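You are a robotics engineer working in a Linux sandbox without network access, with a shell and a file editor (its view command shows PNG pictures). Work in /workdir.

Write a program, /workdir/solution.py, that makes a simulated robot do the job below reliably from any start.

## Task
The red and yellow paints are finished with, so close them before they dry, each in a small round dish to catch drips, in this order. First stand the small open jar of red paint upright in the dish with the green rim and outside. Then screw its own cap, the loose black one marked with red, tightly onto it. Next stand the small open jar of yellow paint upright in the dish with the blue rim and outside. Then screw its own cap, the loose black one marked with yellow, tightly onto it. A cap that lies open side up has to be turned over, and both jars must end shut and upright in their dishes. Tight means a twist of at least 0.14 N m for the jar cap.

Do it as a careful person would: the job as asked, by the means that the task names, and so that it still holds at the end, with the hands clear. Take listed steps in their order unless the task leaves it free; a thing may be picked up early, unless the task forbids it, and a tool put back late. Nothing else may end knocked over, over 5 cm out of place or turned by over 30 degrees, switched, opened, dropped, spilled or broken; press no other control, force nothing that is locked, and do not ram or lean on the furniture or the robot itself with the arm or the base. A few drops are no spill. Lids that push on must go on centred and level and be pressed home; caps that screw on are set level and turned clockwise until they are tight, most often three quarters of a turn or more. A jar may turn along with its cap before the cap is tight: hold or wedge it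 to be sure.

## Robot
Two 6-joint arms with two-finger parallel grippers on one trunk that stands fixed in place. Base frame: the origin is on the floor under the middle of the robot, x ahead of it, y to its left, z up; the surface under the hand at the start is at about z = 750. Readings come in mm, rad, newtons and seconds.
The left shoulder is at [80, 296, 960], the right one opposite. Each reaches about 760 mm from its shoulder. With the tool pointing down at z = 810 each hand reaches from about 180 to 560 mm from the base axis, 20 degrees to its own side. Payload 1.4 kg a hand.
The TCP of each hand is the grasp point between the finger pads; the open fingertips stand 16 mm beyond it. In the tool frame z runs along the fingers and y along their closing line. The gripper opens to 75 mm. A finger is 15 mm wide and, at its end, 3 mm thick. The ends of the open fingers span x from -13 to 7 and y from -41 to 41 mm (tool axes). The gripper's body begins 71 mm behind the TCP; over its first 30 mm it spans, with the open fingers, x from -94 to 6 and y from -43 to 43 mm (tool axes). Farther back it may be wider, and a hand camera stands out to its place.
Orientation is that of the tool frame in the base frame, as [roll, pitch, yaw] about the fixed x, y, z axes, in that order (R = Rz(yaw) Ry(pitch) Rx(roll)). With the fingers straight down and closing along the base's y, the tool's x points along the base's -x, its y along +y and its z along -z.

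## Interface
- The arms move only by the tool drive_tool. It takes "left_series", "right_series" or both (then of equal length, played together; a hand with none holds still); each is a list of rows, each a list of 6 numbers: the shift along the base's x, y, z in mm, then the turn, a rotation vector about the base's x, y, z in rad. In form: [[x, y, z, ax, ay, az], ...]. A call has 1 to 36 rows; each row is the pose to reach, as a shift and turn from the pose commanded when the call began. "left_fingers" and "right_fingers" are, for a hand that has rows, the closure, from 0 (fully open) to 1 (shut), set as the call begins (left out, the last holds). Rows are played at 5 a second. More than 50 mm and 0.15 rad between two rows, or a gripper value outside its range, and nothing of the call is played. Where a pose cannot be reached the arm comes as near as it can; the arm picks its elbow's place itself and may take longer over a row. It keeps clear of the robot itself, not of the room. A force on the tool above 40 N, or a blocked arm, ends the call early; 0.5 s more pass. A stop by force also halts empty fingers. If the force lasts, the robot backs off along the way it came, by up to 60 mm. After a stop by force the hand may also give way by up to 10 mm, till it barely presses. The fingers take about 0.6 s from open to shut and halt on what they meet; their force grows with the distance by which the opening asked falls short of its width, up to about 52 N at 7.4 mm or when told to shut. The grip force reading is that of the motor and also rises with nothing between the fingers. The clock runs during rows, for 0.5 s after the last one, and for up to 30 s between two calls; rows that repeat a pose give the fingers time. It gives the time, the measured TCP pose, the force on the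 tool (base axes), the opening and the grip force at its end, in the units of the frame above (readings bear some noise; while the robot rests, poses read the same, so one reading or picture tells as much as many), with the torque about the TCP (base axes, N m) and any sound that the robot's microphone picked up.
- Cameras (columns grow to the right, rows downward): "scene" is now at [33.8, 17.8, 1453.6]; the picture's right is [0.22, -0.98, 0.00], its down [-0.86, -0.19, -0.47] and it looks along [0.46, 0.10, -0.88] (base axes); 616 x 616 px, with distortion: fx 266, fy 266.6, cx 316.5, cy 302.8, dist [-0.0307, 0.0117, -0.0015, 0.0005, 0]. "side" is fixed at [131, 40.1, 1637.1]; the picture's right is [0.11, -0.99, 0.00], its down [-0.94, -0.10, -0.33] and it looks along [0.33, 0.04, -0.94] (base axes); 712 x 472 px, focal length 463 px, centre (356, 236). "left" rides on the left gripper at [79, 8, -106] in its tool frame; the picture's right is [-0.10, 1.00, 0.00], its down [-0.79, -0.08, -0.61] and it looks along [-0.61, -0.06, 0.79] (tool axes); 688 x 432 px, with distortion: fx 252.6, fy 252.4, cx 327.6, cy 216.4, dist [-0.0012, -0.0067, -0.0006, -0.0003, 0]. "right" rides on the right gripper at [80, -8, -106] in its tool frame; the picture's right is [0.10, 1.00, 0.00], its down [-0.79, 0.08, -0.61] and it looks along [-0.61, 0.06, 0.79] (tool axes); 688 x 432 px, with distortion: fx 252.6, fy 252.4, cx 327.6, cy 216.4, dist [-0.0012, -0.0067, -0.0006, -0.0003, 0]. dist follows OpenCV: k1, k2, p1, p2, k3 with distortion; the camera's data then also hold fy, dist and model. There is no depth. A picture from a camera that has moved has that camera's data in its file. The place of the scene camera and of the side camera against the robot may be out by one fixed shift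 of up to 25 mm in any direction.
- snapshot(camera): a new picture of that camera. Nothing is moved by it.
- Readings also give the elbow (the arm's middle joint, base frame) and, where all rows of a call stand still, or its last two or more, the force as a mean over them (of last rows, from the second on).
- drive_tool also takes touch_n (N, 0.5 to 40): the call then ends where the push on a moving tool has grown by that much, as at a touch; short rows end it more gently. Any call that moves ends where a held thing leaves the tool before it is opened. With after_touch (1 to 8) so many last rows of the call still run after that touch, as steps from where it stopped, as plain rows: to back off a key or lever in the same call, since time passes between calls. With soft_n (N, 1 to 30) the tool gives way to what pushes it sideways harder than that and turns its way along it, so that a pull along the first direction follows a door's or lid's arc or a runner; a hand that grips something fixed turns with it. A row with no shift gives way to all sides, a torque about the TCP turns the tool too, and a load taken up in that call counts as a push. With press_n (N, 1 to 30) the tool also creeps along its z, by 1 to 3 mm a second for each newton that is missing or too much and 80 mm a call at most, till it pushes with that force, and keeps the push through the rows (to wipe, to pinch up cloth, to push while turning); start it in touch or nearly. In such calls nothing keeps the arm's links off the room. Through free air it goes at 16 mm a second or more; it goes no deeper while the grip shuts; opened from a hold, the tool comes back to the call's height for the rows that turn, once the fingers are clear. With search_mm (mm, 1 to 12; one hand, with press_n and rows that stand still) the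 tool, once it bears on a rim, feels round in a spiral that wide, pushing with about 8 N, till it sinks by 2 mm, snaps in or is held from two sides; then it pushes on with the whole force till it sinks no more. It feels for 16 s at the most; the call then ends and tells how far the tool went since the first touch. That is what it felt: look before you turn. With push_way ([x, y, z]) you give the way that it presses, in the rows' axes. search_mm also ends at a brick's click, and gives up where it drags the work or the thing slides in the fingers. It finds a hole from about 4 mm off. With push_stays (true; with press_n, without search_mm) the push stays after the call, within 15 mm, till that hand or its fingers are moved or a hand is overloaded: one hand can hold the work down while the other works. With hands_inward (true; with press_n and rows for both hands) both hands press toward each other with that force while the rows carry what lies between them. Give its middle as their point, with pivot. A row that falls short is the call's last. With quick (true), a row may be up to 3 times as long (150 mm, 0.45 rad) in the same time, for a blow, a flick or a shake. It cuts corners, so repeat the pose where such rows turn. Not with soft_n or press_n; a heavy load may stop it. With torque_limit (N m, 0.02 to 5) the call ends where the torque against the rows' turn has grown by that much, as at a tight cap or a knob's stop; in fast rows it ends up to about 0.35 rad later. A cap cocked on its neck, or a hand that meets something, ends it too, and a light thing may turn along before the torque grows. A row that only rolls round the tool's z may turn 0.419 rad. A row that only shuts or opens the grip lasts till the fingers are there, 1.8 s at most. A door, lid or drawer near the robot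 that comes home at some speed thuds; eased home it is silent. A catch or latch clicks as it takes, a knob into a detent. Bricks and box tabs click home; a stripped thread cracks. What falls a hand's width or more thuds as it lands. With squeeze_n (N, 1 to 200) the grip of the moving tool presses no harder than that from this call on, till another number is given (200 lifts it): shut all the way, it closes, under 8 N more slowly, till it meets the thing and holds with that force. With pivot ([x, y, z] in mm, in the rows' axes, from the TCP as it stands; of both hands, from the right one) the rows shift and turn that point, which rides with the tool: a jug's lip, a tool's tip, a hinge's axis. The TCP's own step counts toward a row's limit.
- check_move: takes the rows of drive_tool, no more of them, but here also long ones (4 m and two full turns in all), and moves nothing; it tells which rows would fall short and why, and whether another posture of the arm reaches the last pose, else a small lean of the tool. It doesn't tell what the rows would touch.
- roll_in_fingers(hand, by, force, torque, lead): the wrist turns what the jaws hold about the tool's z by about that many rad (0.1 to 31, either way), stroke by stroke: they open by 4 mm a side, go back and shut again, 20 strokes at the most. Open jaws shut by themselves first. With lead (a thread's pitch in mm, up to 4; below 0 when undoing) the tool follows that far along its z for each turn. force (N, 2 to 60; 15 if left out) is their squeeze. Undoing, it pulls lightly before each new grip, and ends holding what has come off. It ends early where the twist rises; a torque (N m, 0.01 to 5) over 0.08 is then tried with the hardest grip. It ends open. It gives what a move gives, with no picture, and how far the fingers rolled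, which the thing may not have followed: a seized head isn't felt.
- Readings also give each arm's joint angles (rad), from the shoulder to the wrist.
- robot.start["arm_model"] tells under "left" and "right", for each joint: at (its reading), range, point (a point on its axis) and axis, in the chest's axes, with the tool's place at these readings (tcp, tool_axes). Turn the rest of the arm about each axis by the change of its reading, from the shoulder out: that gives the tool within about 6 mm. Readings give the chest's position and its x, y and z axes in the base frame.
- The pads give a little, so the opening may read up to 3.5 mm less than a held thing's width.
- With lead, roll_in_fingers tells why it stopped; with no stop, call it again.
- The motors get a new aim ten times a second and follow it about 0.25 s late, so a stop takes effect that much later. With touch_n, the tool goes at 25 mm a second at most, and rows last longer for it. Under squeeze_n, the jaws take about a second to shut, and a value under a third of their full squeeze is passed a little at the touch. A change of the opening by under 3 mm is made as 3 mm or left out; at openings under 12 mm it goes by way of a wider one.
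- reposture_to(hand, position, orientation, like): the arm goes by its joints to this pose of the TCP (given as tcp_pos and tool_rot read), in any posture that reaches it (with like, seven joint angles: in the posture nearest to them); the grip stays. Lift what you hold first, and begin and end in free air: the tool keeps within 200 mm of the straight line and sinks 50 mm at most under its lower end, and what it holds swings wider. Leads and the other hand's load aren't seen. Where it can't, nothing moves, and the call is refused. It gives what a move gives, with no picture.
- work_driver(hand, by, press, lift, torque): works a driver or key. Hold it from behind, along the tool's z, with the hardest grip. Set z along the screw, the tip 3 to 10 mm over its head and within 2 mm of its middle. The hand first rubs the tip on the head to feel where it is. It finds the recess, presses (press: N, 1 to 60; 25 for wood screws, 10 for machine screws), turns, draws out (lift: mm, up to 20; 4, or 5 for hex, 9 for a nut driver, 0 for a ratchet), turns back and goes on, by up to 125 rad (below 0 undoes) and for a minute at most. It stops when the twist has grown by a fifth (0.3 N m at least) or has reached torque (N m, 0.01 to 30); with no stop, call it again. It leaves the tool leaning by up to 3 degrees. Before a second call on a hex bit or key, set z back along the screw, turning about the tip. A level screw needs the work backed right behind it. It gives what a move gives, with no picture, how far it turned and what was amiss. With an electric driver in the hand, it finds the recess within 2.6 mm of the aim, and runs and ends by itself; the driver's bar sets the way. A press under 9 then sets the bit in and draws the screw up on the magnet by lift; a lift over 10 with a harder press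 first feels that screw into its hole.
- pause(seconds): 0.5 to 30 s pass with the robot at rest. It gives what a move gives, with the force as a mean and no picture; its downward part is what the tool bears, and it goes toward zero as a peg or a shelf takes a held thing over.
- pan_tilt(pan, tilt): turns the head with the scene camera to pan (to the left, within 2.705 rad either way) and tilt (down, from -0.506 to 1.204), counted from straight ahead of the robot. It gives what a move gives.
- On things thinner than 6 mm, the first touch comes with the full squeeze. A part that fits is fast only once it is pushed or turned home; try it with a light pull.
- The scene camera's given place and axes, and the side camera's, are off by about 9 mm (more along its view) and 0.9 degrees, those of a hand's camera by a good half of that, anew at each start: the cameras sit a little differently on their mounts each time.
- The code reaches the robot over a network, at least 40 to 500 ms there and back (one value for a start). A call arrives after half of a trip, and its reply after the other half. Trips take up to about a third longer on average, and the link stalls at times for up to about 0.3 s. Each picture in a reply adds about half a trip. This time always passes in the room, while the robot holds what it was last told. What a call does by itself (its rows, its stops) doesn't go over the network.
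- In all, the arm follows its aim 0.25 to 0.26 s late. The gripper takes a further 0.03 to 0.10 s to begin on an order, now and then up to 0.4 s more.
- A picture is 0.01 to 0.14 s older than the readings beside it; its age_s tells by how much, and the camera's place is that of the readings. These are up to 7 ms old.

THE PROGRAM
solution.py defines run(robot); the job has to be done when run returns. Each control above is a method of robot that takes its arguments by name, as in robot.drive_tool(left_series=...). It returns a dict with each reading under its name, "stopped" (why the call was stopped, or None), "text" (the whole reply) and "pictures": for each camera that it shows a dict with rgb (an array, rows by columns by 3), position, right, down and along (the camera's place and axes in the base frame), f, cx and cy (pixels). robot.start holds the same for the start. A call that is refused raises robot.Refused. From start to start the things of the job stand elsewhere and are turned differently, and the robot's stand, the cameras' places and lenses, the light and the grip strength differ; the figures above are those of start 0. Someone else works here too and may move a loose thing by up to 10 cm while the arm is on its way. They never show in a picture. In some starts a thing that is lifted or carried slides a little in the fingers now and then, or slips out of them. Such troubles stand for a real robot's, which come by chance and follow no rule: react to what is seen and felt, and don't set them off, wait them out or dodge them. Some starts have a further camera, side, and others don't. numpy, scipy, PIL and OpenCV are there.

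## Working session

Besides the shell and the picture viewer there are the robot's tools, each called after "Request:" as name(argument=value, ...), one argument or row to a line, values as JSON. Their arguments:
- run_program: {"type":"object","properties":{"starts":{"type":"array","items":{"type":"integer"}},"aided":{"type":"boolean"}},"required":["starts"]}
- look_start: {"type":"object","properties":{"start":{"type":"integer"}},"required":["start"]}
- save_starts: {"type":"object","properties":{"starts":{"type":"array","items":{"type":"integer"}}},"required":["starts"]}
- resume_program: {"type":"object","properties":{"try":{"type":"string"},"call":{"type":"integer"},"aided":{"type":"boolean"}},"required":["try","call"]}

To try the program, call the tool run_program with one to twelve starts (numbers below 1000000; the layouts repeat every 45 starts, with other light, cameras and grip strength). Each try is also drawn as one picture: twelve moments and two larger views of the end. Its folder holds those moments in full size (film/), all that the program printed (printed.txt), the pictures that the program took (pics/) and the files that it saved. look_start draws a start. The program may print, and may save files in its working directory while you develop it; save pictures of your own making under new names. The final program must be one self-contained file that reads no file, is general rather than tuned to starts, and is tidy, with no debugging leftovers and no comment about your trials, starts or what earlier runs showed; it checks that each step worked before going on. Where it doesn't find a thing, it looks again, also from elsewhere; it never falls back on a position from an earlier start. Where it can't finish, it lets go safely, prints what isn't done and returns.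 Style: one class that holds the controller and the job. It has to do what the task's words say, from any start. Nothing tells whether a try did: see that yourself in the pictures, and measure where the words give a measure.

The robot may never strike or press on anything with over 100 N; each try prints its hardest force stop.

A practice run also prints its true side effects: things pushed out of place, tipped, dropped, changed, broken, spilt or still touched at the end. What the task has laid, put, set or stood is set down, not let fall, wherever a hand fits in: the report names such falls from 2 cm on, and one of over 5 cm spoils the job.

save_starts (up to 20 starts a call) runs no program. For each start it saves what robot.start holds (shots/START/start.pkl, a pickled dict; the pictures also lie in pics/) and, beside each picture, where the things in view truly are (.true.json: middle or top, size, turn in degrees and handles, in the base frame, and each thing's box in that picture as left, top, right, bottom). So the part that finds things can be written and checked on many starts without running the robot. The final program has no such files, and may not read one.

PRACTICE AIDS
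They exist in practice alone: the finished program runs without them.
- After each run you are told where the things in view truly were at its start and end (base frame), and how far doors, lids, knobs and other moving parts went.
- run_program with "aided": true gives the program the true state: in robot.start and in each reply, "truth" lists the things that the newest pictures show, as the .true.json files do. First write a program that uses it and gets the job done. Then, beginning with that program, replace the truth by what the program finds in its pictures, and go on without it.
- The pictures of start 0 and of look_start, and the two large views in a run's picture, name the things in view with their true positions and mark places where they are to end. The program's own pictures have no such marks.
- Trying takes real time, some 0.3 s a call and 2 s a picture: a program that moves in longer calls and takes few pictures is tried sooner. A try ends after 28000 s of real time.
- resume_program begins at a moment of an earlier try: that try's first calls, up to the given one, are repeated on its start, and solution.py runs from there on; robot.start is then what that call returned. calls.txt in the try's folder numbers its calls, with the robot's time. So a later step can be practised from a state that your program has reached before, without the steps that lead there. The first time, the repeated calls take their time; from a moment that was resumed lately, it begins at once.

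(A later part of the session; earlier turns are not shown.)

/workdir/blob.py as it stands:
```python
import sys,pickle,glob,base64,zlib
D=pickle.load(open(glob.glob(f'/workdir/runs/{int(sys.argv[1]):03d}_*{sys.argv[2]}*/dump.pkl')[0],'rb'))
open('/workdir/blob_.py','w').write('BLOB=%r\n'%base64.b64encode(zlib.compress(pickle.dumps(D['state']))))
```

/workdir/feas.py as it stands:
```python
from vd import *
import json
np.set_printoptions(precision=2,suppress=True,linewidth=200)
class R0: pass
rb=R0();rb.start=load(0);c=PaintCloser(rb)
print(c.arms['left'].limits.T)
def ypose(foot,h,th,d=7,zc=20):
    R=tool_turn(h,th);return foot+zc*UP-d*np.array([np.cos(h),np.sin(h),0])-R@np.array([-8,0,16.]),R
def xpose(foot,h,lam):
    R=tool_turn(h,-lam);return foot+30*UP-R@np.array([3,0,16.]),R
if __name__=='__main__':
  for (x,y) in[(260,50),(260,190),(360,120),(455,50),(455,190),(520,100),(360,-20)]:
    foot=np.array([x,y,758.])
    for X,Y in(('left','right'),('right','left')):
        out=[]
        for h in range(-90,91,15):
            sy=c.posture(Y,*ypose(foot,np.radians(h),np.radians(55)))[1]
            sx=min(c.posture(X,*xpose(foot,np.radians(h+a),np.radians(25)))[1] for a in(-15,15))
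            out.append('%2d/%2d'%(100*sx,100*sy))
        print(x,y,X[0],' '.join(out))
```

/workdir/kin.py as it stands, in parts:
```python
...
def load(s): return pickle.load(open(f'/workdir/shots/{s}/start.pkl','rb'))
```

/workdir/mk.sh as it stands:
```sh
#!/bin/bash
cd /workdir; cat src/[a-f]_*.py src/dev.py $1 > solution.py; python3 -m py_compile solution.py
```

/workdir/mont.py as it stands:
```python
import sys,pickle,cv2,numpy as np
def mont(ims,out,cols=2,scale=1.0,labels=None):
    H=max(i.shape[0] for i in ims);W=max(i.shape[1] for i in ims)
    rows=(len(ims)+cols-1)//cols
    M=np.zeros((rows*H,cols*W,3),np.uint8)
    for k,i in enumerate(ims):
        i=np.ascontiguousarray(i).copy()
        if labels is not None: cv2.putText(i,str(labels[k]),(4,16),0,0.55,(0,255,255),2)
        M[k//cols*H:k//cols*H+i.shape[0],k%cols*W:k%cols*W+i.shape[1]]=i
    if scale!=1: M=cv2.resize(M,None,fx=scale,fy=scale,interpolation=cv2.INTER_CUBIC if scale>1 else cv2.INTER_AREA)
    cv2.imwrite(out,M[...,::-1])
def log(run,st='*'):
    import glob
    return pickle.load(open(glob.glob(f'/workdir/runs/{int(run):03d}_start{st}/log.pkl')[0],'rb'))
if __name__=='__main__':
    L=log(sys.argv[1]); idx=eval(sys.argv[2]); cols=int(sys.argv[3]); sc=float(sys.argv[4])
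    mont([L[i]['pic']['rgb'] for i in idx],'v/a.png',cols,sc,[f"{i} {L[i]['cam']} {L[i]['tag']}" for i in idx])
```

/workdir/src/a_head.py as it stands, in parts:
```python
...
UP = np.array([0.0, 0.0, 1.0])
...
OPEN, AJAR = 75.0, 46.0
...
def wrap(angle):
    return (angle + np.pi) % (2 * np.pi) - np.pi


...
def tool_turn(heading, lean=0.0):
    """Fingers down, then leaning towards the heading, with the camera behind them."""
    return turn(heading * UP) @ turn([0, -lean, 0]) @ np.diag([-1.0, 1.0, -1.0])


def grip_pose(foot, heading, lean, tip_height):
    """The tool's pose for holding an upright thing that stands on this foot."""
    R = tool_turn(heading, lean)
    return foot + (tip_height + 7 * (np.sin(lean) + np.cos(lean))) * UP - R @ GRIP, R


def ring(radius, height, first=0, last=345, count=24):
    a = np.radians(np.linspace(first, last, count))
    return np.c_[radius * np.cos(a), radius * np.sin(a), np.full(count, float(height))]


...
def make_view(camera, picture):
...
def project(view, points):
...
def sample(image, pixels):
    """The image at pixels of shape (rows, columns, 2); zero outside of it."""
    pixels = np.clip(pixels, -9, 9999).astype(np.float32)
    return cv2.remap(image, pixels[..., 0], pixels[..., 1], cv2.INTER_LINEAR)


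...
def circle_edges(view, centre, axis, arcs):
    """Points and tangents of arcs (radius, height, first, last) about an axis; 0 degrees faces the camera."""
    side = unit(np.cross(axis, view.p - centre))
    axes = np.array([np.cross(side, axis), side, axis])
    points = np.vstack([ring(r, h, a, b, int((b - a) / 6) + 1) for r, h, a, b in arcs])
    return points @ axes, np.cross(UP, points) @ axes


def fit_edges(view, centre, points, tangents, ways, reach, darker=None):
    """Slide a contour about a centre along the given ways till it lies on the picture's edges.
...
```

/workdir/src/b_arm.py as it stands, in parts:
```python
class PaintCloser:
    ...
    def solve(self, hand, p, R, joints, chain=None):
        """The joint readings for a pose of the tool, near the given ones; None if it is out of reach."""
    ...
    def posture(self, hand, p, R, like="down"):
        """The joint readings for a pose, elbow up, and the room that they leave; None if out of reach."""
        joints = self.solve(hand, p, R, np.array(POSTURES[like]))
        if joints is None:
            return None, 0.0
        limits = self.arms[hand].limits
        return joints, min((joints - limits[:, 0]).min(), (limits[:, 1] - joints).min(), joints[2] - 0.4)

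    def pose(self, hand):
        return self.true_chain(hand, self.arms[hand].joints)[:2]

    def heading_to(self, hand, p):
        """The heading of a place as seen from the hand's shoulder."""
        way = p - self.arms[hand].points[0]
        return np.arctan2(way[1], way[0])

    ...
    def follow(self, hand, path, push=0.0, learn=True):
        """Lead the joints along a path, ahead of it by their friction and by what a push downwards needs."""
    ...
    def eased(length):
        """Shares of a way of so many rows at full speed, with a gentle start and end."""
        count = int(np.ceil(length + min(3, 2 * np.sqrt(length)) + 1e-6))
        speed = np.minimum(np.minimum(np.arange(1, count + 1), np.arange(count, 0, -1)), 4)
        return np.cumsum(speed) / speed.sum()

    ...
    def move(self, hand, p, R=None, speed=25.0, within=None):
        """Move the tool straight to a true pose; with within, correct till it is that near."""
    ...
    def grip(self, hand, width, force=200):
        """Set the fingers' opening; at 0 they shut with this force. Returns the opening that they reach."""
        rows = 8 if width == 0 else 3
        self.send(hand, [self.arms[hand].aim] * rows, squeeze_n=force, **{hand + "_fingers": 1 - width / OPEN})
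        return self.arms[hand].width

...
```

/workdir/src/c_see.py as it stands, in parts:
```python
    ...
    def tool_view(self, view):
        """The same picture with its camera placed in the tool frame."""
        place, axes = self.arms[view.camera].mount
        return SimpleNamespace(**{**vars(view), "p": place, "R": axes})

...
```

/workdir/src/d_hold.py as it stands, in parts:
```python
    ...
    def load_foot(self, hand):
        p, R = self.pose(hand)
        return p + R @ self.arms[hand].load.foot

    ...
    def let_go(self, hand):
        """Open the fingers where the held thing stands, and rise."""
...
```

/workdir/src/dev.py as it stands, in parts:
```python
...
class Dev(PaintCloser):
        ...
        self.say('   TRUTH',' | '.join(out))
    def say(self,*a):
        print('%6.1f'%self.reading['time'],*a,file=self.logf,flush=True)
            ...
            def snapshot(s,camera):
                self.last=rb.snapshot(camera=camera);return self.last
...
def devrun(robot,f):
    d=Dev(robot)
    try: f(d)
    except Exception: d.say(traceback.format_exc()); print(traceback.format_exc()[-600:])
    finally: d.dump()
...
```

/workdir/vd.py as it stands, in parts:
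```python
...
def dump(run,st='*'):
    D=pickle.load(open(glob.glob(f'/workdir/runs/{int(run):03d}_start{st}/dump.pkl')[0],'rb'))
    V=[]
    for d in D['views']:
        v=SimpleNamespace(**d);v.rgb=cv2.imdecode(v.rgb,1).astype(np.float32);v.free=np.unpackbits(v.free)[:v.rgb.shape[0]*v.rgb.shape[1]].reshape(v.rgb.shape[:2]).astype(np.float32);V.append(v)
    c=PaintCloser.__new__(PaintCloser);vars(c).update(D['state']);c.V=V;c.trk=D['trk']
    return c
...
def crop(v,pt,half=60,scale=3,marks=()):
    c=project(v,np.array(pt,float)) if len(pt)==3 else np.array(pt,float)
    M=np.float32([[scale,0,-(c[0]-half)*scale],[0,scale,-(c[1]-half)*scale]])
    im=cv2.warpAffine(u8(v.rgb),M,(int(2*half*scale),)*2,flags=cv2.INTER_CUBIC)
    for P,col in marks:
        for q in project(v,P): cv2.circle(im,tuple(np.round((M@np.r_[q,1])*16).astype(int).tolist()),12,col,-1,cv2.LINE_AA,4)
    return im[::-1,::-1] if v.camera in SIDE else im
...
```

```bash
cd /workdir; python3 blob.py 13 start0
cat > lg.sh <<'E'
#!/bin/bash
cut -c1-260 runs/$1/dev.txt | grep -v "^ *File\|^  *[~a-z]\| grip " | sed -E 's/^ *[0-9.]+ +TRUTH(.*)/    > \1/' | tr -s ' ' | awk '/^ >/{printf "%s",$0;next}{printf "\n%s",$0}'; echo
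E
chmod +x lg.sh
python3 - <<'E'
s=open('/workdir/src/dev.py').read()
s=s.replace("    def say(self,*a):","""    def rel(self,hand,near):
        T=self.robot.snapshot(camera=hand).get('truth') or [];o={}
        for t in T:
            if np.linalg.norm(np.array(t['centre'])[:2]-near[:2])<35: o[t['name'][-3:]]=t
        if 'jar' in o and 'cap' in o:
            self.say('   TRUTH REL %d'%((o['cap']['yaw']-o['jar']['yaw']+180)%360-180),' '.join('%s %s y%d t%d'%(k,','.join(str(int(x)) for x in t['centre']),t['yaw'],t['tilt']) for k,t in sorted(o.items())))
    def say(self,*a):""")
open('/workdir/src/dev.py','w').write(s)
E
cat > t9.py <<'E'
def run(robot):
    def f(d):
        cap,jar=('cap','red'),('jar','red');h='left';A=d.arms[h]
        foot=d.things[jar];rad=d.heading_to(h,foot)
        def st(tag):
            r=d.reading;p,R=d.pose(h)
            d.say(tag,d.load_foot(h)-foot,'hd %.1f'%np.degrees(wrap(np.arctan2(-R[1,0],-R[0,0])-rad)),'tilt',np.degrees((R@UP)[:2]),'F',r[h+'_contact_force'],'T',r[h+'_ft_torque'],'lag',((A.aim-A.strain-A.joints)*1000).round(),A.width);d.rel(h,foot)
        def path(c,a,b,speed=25):
            q=A.joints;path=[]
            for s in d.eased(abs(b-a)*300/speed):
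                R=tool_turn(rad+a+s*(b-a));q=d.solve(h,c-R@A.load.foot,R,q);path.append(q)
            return path
        def arc(c,a,b,speed=25,**k): d.follow(h,path(c,a,b,speed),**k)
        def regrip(a,b,z=None):
            c=d.load_foot(h)
            if z: c[2]=z
            d.follow(h,[A.joints]*2,learn=False);d.grip(h,AJAR)
            arc(c,a,b);d.move(h,c-tool_turn(rad+b)@A.load.foot,tool_turn(rad+b),within=1);d.grip(h,0)
            return d.load_foot(h)
        c=regrip(-1.5,1.3,758+29.5);arc(c,1.3,-1.4,push=5,learn=False);st('long')
        c=regrip(-1.4,0.5,758+29.5);arc(c,0.5,-0.3,push=3,learn=False);st('snug');hd=-0.3
        for F in(12,20,28,34):
            c=regrip(hd,0.3,758+29.5);st('shut')
            d.follow(h,[A.joints]*2,push=F,learn=False);st('press %d'%F)
            arc(c,0.3,-0.3,speed=10,push=F,learn=False);st('turn %d'%F)
            d.follow(h,[A.joints]*2,learn=False)
        d.let_go(h)
    devrun(robot,f)
E
./mk.sh "blob_.py t9.py"
```

```text
(no output)
```

Request:
resume_program(
  try="013_start0",
  call=133,
  aided=true,
)

```text
start 0: the program ran to its end; ended at 390 s after 67 calls; force stops 0; side effects: none; picture: runs/019_start0/film.png
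truly, at the start (base frame, mm): 
truly, at the end (base frame, mm): paint jar middle [310.0, 188.0, 776.0], turned 147.0 degrees; mixing dish middle [320.0, 180.0, 765.0], turned 88.0 degrees; paint jar middle [653.0, -14.0, 768.0], turned -90.0 degrees; mixing dish middle [295.0, -136.0, 765.0], turned 180.0 degrees; jar cap middle [310.0, 188.0, 791.0], turned 153.0 degrees; crayon middle [580.0, 207.0, 754.0], turned 2.0 degrees; number block middle [549.0, 330.0, 767.0], turned -93.0 degrees; crayon middle [586.0, 183.0, 754.0], turned -2.0 degrees; crayon middle [580.0, 255.0, 754.0], turned 3.0 degrees; crayon middle [586.0, 231.0, 754.0], turned -4.0 degrees; number block middle [545.0, 392.0, 767.0], turned -78.0 degrees; jar cap middle [613.0, 94.0, 756.0], turned 30.0 degrees; letter block middle [610.0, 336.0, 767.0], turned -86.0 degrees; number block middle [549.0, 454.0, 767.0], turned -95.0 degrees; jar cap middle [660.0, 106.0, 756.0], turned -40.0 degrees; jar cap middle [569.0, -76.0, 783.0], turned -55.0 degrees
```

```bash
cd /workdir; ./lg.sh 019_start0
```

```text
 294.8 long [-7.93 2.17 27.66] hd -79.8 tilt [-0.28 -0.1 ] F [2.0, -0.8, 2.3] T [0.0, 0.03, 0.06] lag [ 2. -14. 2. -0. 10. -9.] 30.7 > REL 55 cap 314,184,792 y-25 t0 ish 322,179,765 y91 t0 jar 314,184,776 y-80 t0
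 312.6 snug [-8.27 2.43 29.16] hd -16.7 tilt [-0.01 -0.16] F [3.6, -1.8, 1.0] T [0.07, -0.01, 0.03] lag [ 5. -13. 2. 3. -0. -8.] 31.3 > REL 37 cap 314,184,791 y-71 t0 ish 322,179,765 y91 t0 jar 314,184,776 y-108 t0
 322.1 shut [-8.68 2.58 29.88] hd 17.6 tilt [-0.03 -0.06] F [2.5, -0.9, 0.3] T [0.08, 0.03, 0.0] lag [ -3. -10. 3. -2. -2. 2.] 31.3 > REL 37 cap 314,184,791 y-71 t0 ish 322,179,765 y91 t0 jar 314,184,776 y-108 t0
 323.5 press 12 [-8.7 3.44 29.32] hd 17.6 tilt [0.1 0.1] F [2.8, -1.9, 10.5] T [0.05, -0.16, -0.05] lag [-2. -9. -1. 2. -6. 2.] 31.3 > REL 37 cap 314,184,791 y-71 t0 ish 322,179,765 y91 t0 jar 314,184,776 y-108 t0
 328.9 turn 12 [-9.89 3.72 29.3 ] hd -16.4 tilt [-0.21 -0.23] F [2.3, 0.5, 10.0] T [0.06, -0.15, 0.06] lag [ 7. -9. -2. 1. 1. -9.] 31.3 > REL 27 cap 313,185,791 y-104 t0 ish 322,179,765 y91 t0 jar 313,185,776 y-131 t0
 339.4 shut [-10.29 3.58 29.92] hd 17.6 tilt [0.1 0.1] F [2.0, -0.7, 0.1] T [-0.03, 0.02, -0.03] lag [-5. -8. 1. 2. 1. -3.] 30.7 > REL 26 cap 312,185,792 y-105 t0 ish 322,179,765 y91 t0 jar 312,185,776 y-131 t0
 340.8 press 20 [-9.92 5.18 28.85] hd 17.6 tilt [0.17 0.33] F [0.4, -1.7, 17.5] T [0.06, -0.23, -0.04] lag [ -2. -10. -1. 6. -4. -0.] 30.7 > REL 26 cap 312,185,791 y-105 t0 ish 322,179,765 y91 t0 jar 312,185,776 y-131 t0
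 346.2 turn 20 [-11.01 4.44 28.77] hd -16.1 tilt [-0.27 0.02] F [1.9, 0.3, 18.0] T [0.0, -0.32, 0.08] lag [ 6. -15. 4. -2. -2. -16.] 30.7 > REL 19 cap 312,186,791 y-139 t0 ish 322,179,765 y90 t0 jar 312,186,776 y-158 t0
 358.5 shut [-9.76 5.06 30. ] hd 17.5 tilt [ 0.05 -0.26] F [1.6, -1.0, 0.4] T [0.03, 0.03, 0.01] lag [ -0. -11. -4. 4. 0. 3.] 31.0 > REL 19 cap 311,186,791 y-139 t0 ish 322,179,765 y90 t0 jar 311,186,776 y-158 t0
 360.1 press 28 [-10.29 7.04 28.72] hd 17.6 tilt [0.09 0.14] F [2.3, -0.2, 25.2] T [0.02, -0.37, 0.0] lag [ 1. -11. -10. 8. -7. 3.] 31.0 > REL 19 cap 311,186,791 y-139 t0 ish 322,179,765 y90 t0 jar 311,186,776 y-158 t0
 365.5 turn 28 [-12.92 6.15 27.95] hd -16.0 tilt [-0.75 -0.1 ] F [2.9, -1.3, 25.0] T [0.04, -0.42, 0.03] lag [ 6. -17. -0. -2. 4. -17.] 31.0 > REL 12 cap 311,187,791 y-172 t0 ish 322,179,765 y89 t0 jar 311,187,776 y176 t0
 376.0 shut [-10.43 5.49 29.91] hd 17.6 tilt [ 0.11 -0.27] F [2.1, -1.4, 0.5] T [0.04, 0.05, -0.07] lag [-2. -7. 0. 2. 0. -1.] 31.3 > REL 12 cap 311,186,791 y-173 t0 ish 320,180,765 y89 t0 jar 311,186,776 y175 t0
 377.6 press 34 [-14.41 8.06 25.26] hd 17.5 tilt [-0.63 0.48] F [-0.7, -0.6, 28.8] T [0.0, -0.52, -0.07] lag [ -4. -20. -8. 5. -7. -0.] 31.3 > REL 12 cap 311,186,791 y-173 t0 ish 320,180,765 y89 t0 jar 311,186,776 y175 t0
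 383.0 turn 34 [-15.86 7.87 26.01] hd -15.6 tilt [-1.27 0.14] F [2.9, 0.3, 29.3] T [-0.02, -0.51, 0.06] lag [ 8. -22. -3. -3. 4. -22.] 31.3 > REL 6 cap 310,188,791 y154 t0 ish 320,179,765 y88 t0 jar 310,188,776 y148 t0
 389.6 let_go ['left'] -> None cpu 0.0
```

```bash
cd /workdir; python3 - <<'E'
s=open('t9.py').read()
i=s.index("        for F in(12,20,28,34):");j=s.index("        d.let_go(h)")
s=s[:i]+'''        for F,sp,lim in((20,38,None),(20,25,0.15),(20,25,0.1),(20,25,0.05),(36,25,0.2),(36,25,0.15),(36,38,0.3)):
            c=regrip(hd,0.3,758+30)
            d.follow(h,[A.joints]*2,push=F,learn=False)
            P=path(c,0.3,-0.3,sp);snd=d.send
            if lim: d.send=lambda hand,aims:snd(hand,aims,torque_limit=lim)
            try: d.follow(h,P,push=F,learn=False)
            except Setback as e: pass
            d.send=snd
            st('turn %d %d %s'%(F,sp,lim))
            p,R=d.pose(h);hd=wrap(np.arctan2(-R[1,0],-R[0,0])-rad)
            d.follow(h,[A.joints]*2,learn=False)
        del d.send
'''+s[j:]
open('t10.py','w').write(s)
E
./mk.sh "blob_.py t10.py"
```

```text
(no output)
```

Request:
resume_program(
  try="013_start0",
  call=133,
  aided=true,
)

```text
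start 0: the program ran to its end; ended at 437 s after 93 calls; force stops 0; side effects: none; picture: runs/020_start0/film.png
truly, at the start (base frame, mm): 
truly, at the end (base frame, mm): paint jar middle [306.0, 184.0, 776.0], turned 65.0 degrees; mixing dish middle [319.0, 179.0, 765.0], turned 82.0 degrees; paint jar middle [653.0, -14.0, 768.0], turned -90.0 degrees; mixing dish middle [295.0, -136.0, 765.0], turned 180.0 degrees; jar cap middle [306.0, 184.0, 791.0], turned 71.0 degrees; crayon middle [580.0, 207.0, 754.0], turned 2.0 degrees; crayon middle [586.0, 183.0, 754.0], turned -2.0 degrees; number block middle [549.0, 330.0, 767.0], turned -93.0 degrees; crayon middle [580.0, 255.0, 754.0], turned 3.0 degrees; crayon middle [586.0, 231.0, 754.0], turned -4.0 degrees; number block middle [545.0, 392.0, 767.0], turned -78.0 degrees; jar cap middle [613.0, 94.0, 756.0], turned 30.0 degrees; letter block middle [610.0, 336.0, 767.0], turned -86.0 degrees; number block middle [549.0, 454.0, 767.0], turned -95.0 degrees; jar cap middle [569.0, -76.0, 783.0], turned -55.0 degrees; jar cap middle [660.0, 106.0, 756.0], turned -40.0 degrees
```

```bash
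cd /workdir; ./lg.sh 020_start0
```

```text
 297.9 long [-6.29 3.25 27.67] hd -79.7 tilt [-0.66 0.05] F [3.4, 0.1, 3.0] T [0.0, -0.02, 0.06] lag [ 4. -19. 9. -7. 2. -12.] 30.7 > REL 58 cap 316,187,792 y-26 t0 ish 322,179,765 y91 t0 jar 316,187,776 y-84 t0
 313.6 snug [-6.03 4.05 29.37] hd -16.9 tilt [-0.06 0.35] F [2.6, -0.1, 1.0] T [0.0, -0.03, 0.01] lag [ 4. -14. 7. 3. -7. -6.] 31.3 > REL 37 cap 316,186,791 y-72 t0 ish 322,179,765 y91 t0 jar 316,186,776 y-109 t0
 330.9 turn 20 38 None [-8.72 4.62 28.37] hd -16.1 tilt [-0.32 0.07] F [0.8, 0.1, 17.3] T [0.0, -0.28, 0.06] lag [ 0. -11. 1. -1. -1. -23.] 31.3 > REL 19 cap 314,187,791 y-105 t0 ish 322,179,765 y91 t0 jar 314,187,776 y-124 t0
 345.5 TEXT ['stopped in row 7 (left hand): the torque grew by the amount asked; the commanded pose is now the measured one']
 345.5 turn 20 25 0.15 [-9.35 6.69 31.27] hd 3.4 tilt [-1.1 0.41] F [1.6, -0.7, 0.5] T [0.03, 0.05, 0.0] lag [0. 0. 0. 0. 0. 0.] 30.7 > REL 19 cap 314,187,792 y-120 t1 ish 321,180,765 y91 t0 jar 313,188,776 y-139 t1
 363.9 turn 20 25 0.1 [-10.93 7.3 28.47] hd -16.4 tilt [-0.37 -0.22] F [0.2, -0.2, 18.8] T [0.07, -0.29, 0.04] lag [ 5. -13. -3. 13. 4. -14.] 31.3 > REL 19 cap 312,189,791 y-153 t0 ish 321,179,765 y90 t0 jar 312,189,776 y-172 t0
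 381.2 turn 20 25 0.05 [-11.93 6.29 28.11] hd -16.1 tilt [-0.53 -0.26] F [2.1, 0.3, 18.6] T [0.08, -0.29, 0.07] lag [ 3. -16. 0. 10. 5. -20.] 31.0 > REL 17 cap 310,188,791 y173 t0 ish 321,179,765 y89 t0 jar 310,188,776 y156 t0
 398.3 turn 36 25 0.2 [-17.03 6.89 25.74] hd -16.1 tilt [-1.16 -0.5 ] F [1.7, -0.9, 32.1] T [0.13, -0.59, 0.03] lag [ 8. -22. -11. 19. 14. -16.] 30.7 > REL 7 cap 309,187,791 y140 t1 ish 320,179,765 y87 t0 jar 309,187,776 y133 t1
 415.2 turn 36 25 0.15 [-17.88 6.23 24.54] hd -15.9 tilt [-1.49 -0.4 ] F [3.9, -0.5, 30.4] T [0.16, -0.49, 0.05] lag [ 7. -25. -5. 1. 15. -21.] 31.3 > REL 7 cap 308,186,791 y106 t1 ish 319,179,765 y84 t0 jar 308,186,776 y99 t1
 430.8 turn 36 38 0.3 [-19.66 4.32 25.32] hd -16.0 tilt [-1.55 -0.22] F [2.3, -1.1, 31.8] T [0.03, -0.64, 0.05] lag [ 4. -25. -5. 11. 13. -21.] 31.0 > REL 6 cap 306,184,791 y72 t1 ish 319,179,765 y83 t0 jar 306,184,776 y66 t1
 437.2 let_go ['left'] -> None cpu 0.0
```

```bash
cd /workdir; ls runs/019_start0/pics | head -40 | tr '\n' ' '; cat > pj.py <<'E'
from vd import *
ims=[]
for f in sorted(glob.glob('/workdir/runs/019_start0/pics/*left.png'))[-14:]+sorted(glob.glob('/workdir/runs/020_start0/pics/*left.png'))[-7:]:
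    im=cv2.imread(f)[::-1,::-1,::-1]
    ims.append(cv2.resize(im[195:305,300:400].copy(),None,fx=2.6,fy=2.6,interpolation=cv2.INTER_CUBIC))
mont(ims,'/workdir/v/a.png',7,1)
E
./py pj.py
```

```text
165_left.json 165_left.png 175_left.json 175_left.png 185_left.json 185_left.png 192_left.json 192_left.png 194_left.json 194_left.png 196_left.json 196_left.png 204_left.json 204_left.png 206_left.json 206_left.png 208_left.json 208_left.png 218_left.json 218_left.png 220_left.json 220_left.png 222_left.json 222_left.png 229_left.json 229_left.png 232_left.json 232_left.png 234_left.json 234_left.png 
```

View /workdir/v/a.png

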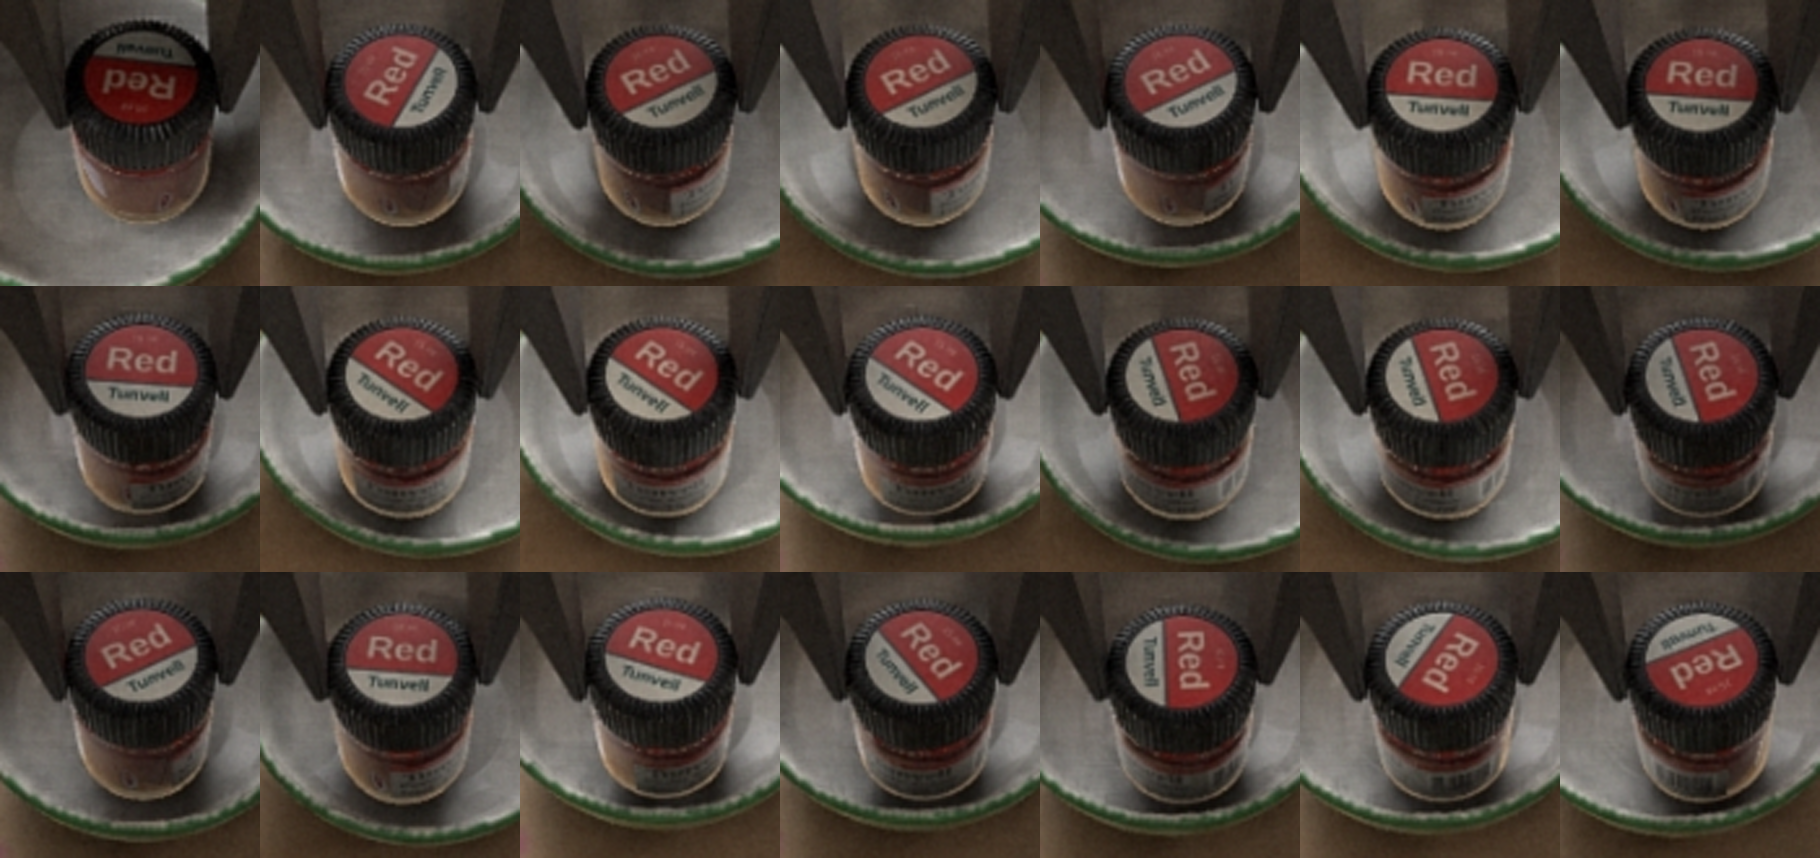

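```bash
cd /workdir; cat > fk2.py <<'E'
from vd import *
np.set_printoptions(precision=2,suppress=True,linewidth=200)
def tau(t):
    J=t['J'].copy();J[:3]/=1000;return -J.T@np.r_[t['F'],t['T']]
A=[];B=[]
for run in(19,20,14,18):
    c=dump(run,0);T=[t for t in c.trk if t['hand']=='left']
    for a,b in zip(T,T[1:]):
        A.append(b['aim']-b['q']);B.append(tau(b))
        if b['F'][2]-a['F'][2]>8 and abs(b['q'][5]-a['q'][5])<0.05 and run<21 and run>14:
            print(run,'F',b['F'],'daim',(b['aim']-a['aim'])*1e3,'dq',(b['q']-a['q'])*1e3,'dtau',tau(b)-tau(a),'want',-b['J'][2]/1000*b['F'][2])
A=np.array(A);B=np.array(B)
for j in range(6):
    p=np.polyfit(A[:,j],B[:,j],1);print(j,p,np.std(B[:,j]-np.polyval(p,A[:,j])),np.ptp(B[:,j]))
E
./py fk2.py
```

```text
19 F [2.8, -1.9, 10.5] daim [  0.    42.79  25.04 -36.91  14.44  -0.07] dq [-0.45 -0.72  3.51 -3.81  3.48 -0.45] dtau [-0.27  2.88  1.9  -0.23  0.29  0.  ] want [ 0.    2.67  1.51 -0.58  0.2  -0.01]
19 F [0.4, -1.7, 17.5] daim [  0.    70.81  41.68 -61.13  23.01   0.41] dq [-2.56  1.98  2.14 -3.82  4.26 -2.58] dtau [-0.44  4.43  2.23 -1.04  0.39 -0.05] want [ 0.    4.42  2.5  -0.97  0.32 -0.01]
19 F [2.3, -0.2, 25.2] daim [  0.    99.07  58.43 -85.02  33.9   -0.99] dq [-1.5   0.87  5.12 -4.01  6.69  0.42] dtau [ 0.26  6.68  4.07 -0.9   0.17  0.03] want [ 0.    6.34  3.59 -1.4   0.46 -0.02]
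19 F [-0.7, -0.6, 28.8] daim [   0.    119.93   70.93 -102.61   41.24   -1.23] dq [ 1.73 12.13  8.11 -3.37  7.52 -0.65] dtau [-0.1   7.12  3.27 -1.81  0.39  0.02] want [ 0.    7.14  3.93 -1.7   0.52 -0.02]
20 F [-3.0, -0.1, 20.3] daim [  0.    71.66  41.7  -61.9   22.71   0.17] dq [-1.56  8.21 -7.33  7.8   4.7   0.25] dtau [-0.21  5.21  2.78 -0.93  0.33 -0.04] want [ 0.    5.2   2.87 -1.18  0.36 -0.01]
20 F [0.5, -0.3, 17.3] daim [  0.    71.28  42.02 -60.49  21.44   0.42] dq [-2.9   1.44  2.75 -3.33  2.93 -0.92] dtau [ 0.3   4.35  1.77 -1.33 -0.06  0.15] want [ 0.    4.4   2.49 -0.96  0.3  -0.01]
20 F [2.7, 0.4, 18.2] daim [  0.    70.81  41.59 -61.18  22.74   0.01] dq [ 2.68  2.5   0.9  -1.27  3.63 -1.38] dtau [ 0.2   5.01  2.8  -0.89  0.09  0.11] want [ 0.    4.6   2.59 -1.02  0.33 -0.01]
20 F [-2.1, 0.0, 19.6] daim [  0.    70.52  41.46 -61.23  22.55  -0.11] dq [-0.77  4.99 -2.07  2.59  4.64  0.11] dtau [-0.11  5.13  3.01 -0.78  0.25  0.03] want [ 0.    4.93  2.76 -1.11  0.35 -0.01]
20 F [1.2, -1.7, 32.0] daim [   0.    126.33   74.88 -110.14   40.86    0.03] dq [-2.48 11.81  9.03 -3.61  5.4  -0.85] dtau [-0.29  8.62  5.03 -1.38  0.6  -0.07] want [ 0.    7.88  4.34 -1.91  0.57 -0.01]
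20 F [0.6, -0.6, 32.2] daim [   0.    126.18   74.25 -111.39   41.      0.3 ] dq [ 0.68 14.28  5.17  1.24  6.42 -0.79] dtau [ 0.24  8.56  5.36 -1.09  0.23  0.07] want [ 0.    7.92  4.31 -1.96  0.57 -0.01]
20 F [1.2, -1.4, 33.2] daim [   0.    125.9    74.36 -111.45   40.93    0.81] dq [-1.54 14.06  6.08  0.52  6.16  0.99] dtau [ 0.14  8.7   5.51 -1.05  0.32 -0.01] want [ 0.    8.14  4.45 -2.02  0.59 -0.01]
0 [24.95 -0.03] 0.2114850927082538 1.4744187869083918
1 [69.21  0.36] 0.8421489437086057 9.72291529648987
2 [74.08  0.34] 0.5624876213824894 7.387314821555501
3 [9.21 0.1 ] 0.5283609110009504 2.7795665548839246
4 [11.62  0.  ] 0.11648690959920538 1.4974043656285407
5 [ 2.29 -0.  ] 0.061125488157203145 0.3871972426216488
```

```bash
cd /workdir; cat > feas3.py <<'E'
from feas import *
for (x,y) in[(200,120),(230,200),(260,50),(360,0),(455,50),(455,190),(500,50),(520,100),(540,150),(560,120),(420,-50)]:
    foot=np.array([x,y,785.]);out=[]
    for a in np.arange(-1.8,1.81,0.3):
        s=[c.posture('left',*grip_pose(foot+dz*UP,c.heading_to('left',foot)+a,0,3))[1] for dz in(0,54)]
        out.append('%2d/%2d'%(100*s[0],100*s[1]))
    print(x,y,' '.join(out))
E
./py feas3.py; cat > lab.py <<'E'
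from vd import *
import json
np.set_printoptions(precision=2,suppress=True,linewidth=200)
c=dump(19,0)
def pic(f):
    j=json.load(open(f[:-3]+'json'));j['rgb']=cv2.imread(f)[...,::-1];return make_view('left',j)
for f in sorted(glob.glob('/workdir/runs/019_start0/pics/*left.png'))[-14::2]+sorted(glob.glob('/workdir/runs/020_start0/pics/*left.png'))[-7:]:
    own=c.tool_view(pic(f));top=np.array([0,0,9.]);ax=-UP;out=[]
    best=[]
    for r in(12.0,12.25,12.5,12.75,13):
        P,T=circle_edges(own,top,ax,[(r,0,0,354)])
        t,sh=fit_edges(own,top,P,T,np.eye(3),4,-1);best.append(t)
    print(f[-24:],*best,sh)
E
./py lab.py
```

```text
[[-2.58 -1.54  0.03 -1.54  0.03 -2.06]
 [ 3.02  2.06  3.05  1.54  3.11  2.06]]
200 120 45/45 59/70 64/72 69/72 72/72 74/71 75/71 74/71 72/72 69/72 64/72 59/70 45/45
230 200 43/48 48/59 52/64 56/67 59/70 61/72 62/72 61/72 59/70 56/67 52/64 48/59 43/48
260 50 39/39 69/67 85/65 83/63 81/62 80/61 80/61 80/61 81/62 83/63 85/65 69/67 39/39
360 0 36/36 64/47 60/43 57/40 54/37 52/35 51/34 52/35 54/37 57/40 60/43 64/47 36/36
455 50 35/35 50/32 44/27 39/21 34/15 31/10 30/ 8 31/10 34/15 39/21 44/27 50/32 35/35
455 190 36/36 66/50 65/47 61/44 59/42 57/40 56/39 57/40 59/42 61/44 65/47 66/50 36/36
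500 50 34/19 30/ 8 13/ 0  0/ 0  0/ 0  0/ 0  0/ 0  0/ 0  0/ 0  0/ 0 13/ 0 30/ 8 34/19
520 100 34/22 33/13 23/ 0  0/ 0  0/ 0  0/ 0  0/ 0  0/ 0  0/ 0  0/ 0 23/ 0 33/13 34/22
540 150 34/21 32/12 20/ 0  0/ 0  0/ 0  0/ 0  0/ 0  0/ 0  0/ 0  0/ 0 20/ 0 32/12 34/21
560 120 14/ 0  0/ 0  0/ 0  0/ 0  0/ 0  0/ 0  0/ 0  0/ 0  0/ 0  0/ 0  0/ 0  0/ 0 14/ 0
420 -50 34/22 33/12 22/ 0  0/ 0  0/ 0  0/ 0  0/ 0  0/ 0  0/ 0  0/ 0 22/ 0 33/12 34/22
start0/pics/175_left.png [-4.71 -0.5  12.75] [-4.88 -0.46 12.92] [-5.25 -0.5  13.42] [-5.25 -0.25 14.25] [-3.63 -0.63 12.92] 0.46666667
start0/pics/192_left.png [-4.58 -0.46 14.25] [-4.62 -0.42 14.25] [-4.75 -0.17 14.25] [-4.58  0.29 14.25] [-4.92 -0.04 12.92] 0.6166667
start0/pics/196_left.png [-4.5  -0.46 14.21] [-4.58 -0.38 14.25] [-4.71 -0.38 14.25] [-1.08  0.62  6.92] [-2.79  0.58  9.33] 0.73333335
start0/pics/206_left.png [-3.63 -0.5  14.25] [-3.71 -0.54 14.25] [-3.75 -0.42 14.25] [-4.46 -0.58 14.25] [-4.79 -0.71 14.25] 0.6333333
start0/pics/218_left.png [-2.79 -0.42 14.25] [-2.83 -0.54 14.25] [-2.79 -0.58 14.25] [-3.54 -1.   14.25] [-1.5  -1.46 10.29] 0.5
start0/pics/222_left.png [-2.79 -0.42 14.25] [-2.83 -0.54 14.25] [-2.75 -0.96 14.25] [-2.75 -1.29 14.25] [-3.04 -1.5  14.25] 0.8
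start0/pics/232_left.png [-2.46 -0.46 14.25] [-2.42 -0.54 14.25] [-2.25 -0.67 14.25] [-2.75 -1.29 14.25] [-2.88 -1.67 14.25] 0.51666665
start0/pics/199_left.png [-3.92 -0.46 14.08] [-4.04 -0.38 14.25] [-4.04 -0.42 14.25] [-4.88 -0.29 14.25] [-2.    0.42  8.83] 0.53333336
start0/pics/209_left.png [-2.92 -0.42 14.25] [-2.96 -0.42 14.25] [-3.46 -0.29 14.25] [-0.83 -0.88  9.04] [-2.54 -1.04 11.54] 0.6166667
start0/pics/222_left.png [-3.92 -0.46 14.08] [-4.04 -0.5  14.25] [-4.08 -0.71 14.25] [-4.   -1.08 14.25] [-4.5  -1.29 14.25] 0.73333335
start0/pics/233_left.png [-3.5  -0.46 14.17] [-3.54 -0.5  14.25] [-3.42 -0.75 14.25] [-3.29 -1.25 14.25] [-3.62 -1.58 14.25] 0.8
start0/pics/242_left.png [-2.25 -0.42 14.25] [-2.12 -0.58 14.25] [-2.   -1.08 14.25] [-1.96 -1.33 14.25] [-2.54 -1.58 14.25] 0.71666664
start0/pics/252_left.png [-2.71 -0.42 13.71] [-3.08 -0.5  14.25] [-2.83 -0.71 14.25] [-2.54 -1.04 14.21] [-2.46 -1.25 14.25] 0.9166667
start0/pics/262_left.png [-2.71 -0.42 14.04] [-2.71 -0.46 14.25] [-2.38 -0.67 14.25] [-2.25 -0.96 14.25] [-1.92 -0.96 14.25] 0.8666667
```

```bash
cd /workdir; cat > lab.py <<'E'
from vd import *
import json
np.set_printoptions(precision=2,suppress=True,linewidth=200)
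c=dump(19,0)
def pic(f):
    j=json.load(open(f[:-3]+'json'));j['rgb']=cv2.imread(f)[...,::-1];return make_view('left',j)
ims=[]
for f in sorted(glob.glob('/workdir/runs/019_start0/pics/*left.png'))[-13::2]+sorted(glob.glob('/workdir/runs/020_start0/pics/*left.png'))[-7:]:
    own=c.tool_view(pic(f));top=np.array([0,0,9.2]);ax=-UP
    P,T=circle_edges(own,top,ax,[(11.7,0,0,354)])
    t,sh=fit_edges(own,top,P,T,np.eye(3)[:2],4,-1)
    rs=np.arange(9,19,0.1);im=sample(own.rgb.max(2),project(own,t+np.array([ring(r,0,0,354,60) for r in rs])))
    g=np.gradient(im,axis=0);k=g[:50].argmin(0);r=rs[k]
    A=np.c_[np.ones(60),np.cos(np.radians(np.arange(0,360,6))),np.sin(np.radians(np.arange(0,360,6))),np.cos(2*np.radians(np.arange(0,360,6)))]
    x=least_squares(lambda x:A@x-r,[11.7,0,0,0],loss='soft_l1',f_scale=0.1).x
    print(f[-24:],t,x,np.std(A@x-r).round(2))
    ims.append(crop(own,t,45,3,[(t+ring(11.7,0),(0,255,0)),(t+ring(15.7,0),(0,255,255)),(t+ring(15.7,39),(255,255,0)),(t+ring(15.7,11.7),(255,0,255))]))
mont(ims,'/workdir/v/a.png',7,1)
E
./py lab.py
```

```text
start0/pics/185_left.png [-1.04 -0.21  9.2 ] [11.5  -0.03 -0.07 -0.07] 0.14
start0/pics/194_left.png [-1.08 -0.17  9.2 ] [11.46  0.   -0.12 -0.05] 0.14
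start0/pics/204_left.png [-0.21 -0.29  9.2 ] [11.41  0.02 -0.02 -0.07] 0.11
start0/pics/208_left.png [-0.17 -0.29  9.2 ] [11.43  0.03  0.03  0.02] 0.13
start0/pics/220_left.png [ 0.58 -0.29  9.2 ] [11.42 -0.03  0.04 -0.02] 0.12
start0/pics/229_left.png [ 1.   -0.33  9.2 ] [11.38 -0.07  0.1  -0.04] 0.14
start0/pics/234_left.png [ 1.   -0.33  9.2 ] [11.41 -0.04  0.07 -0.04] 0.14
start0/pics/199_left.png [-0.54 -0.21  9.2 ] [11.54  0.02 -0.02  0.01] 0.14
start0/pics/209_left.png [ 0.5  -0.21  9.2 ] [11.34  0.03 -0.01 -0.06] 0.15
start0/pics/222_left.png [-0.54 -0.29  9.2 ] [11.53  0.03 -0.01  0.02] 0.15
start0/pics/233_left.png [-0.04 -0.29  9.2 ] [11.49 -0.09  0.05 -0.01] 0.12
start0/pics/242_left.png [ 1.21 -0.38  9.2 ] [11.32 -0.1   0.15 -0.06] 0.15
start0/pics/252_left.png [ 0.37 -0.29  9.2 ] [11.49 -0.01  0.03 -0.03] 0.16
start0/pics/262_left.png [ 0.79 -0.29  9.2 ] [11.45 -0.22  0.08 -0.01] 0.15
```

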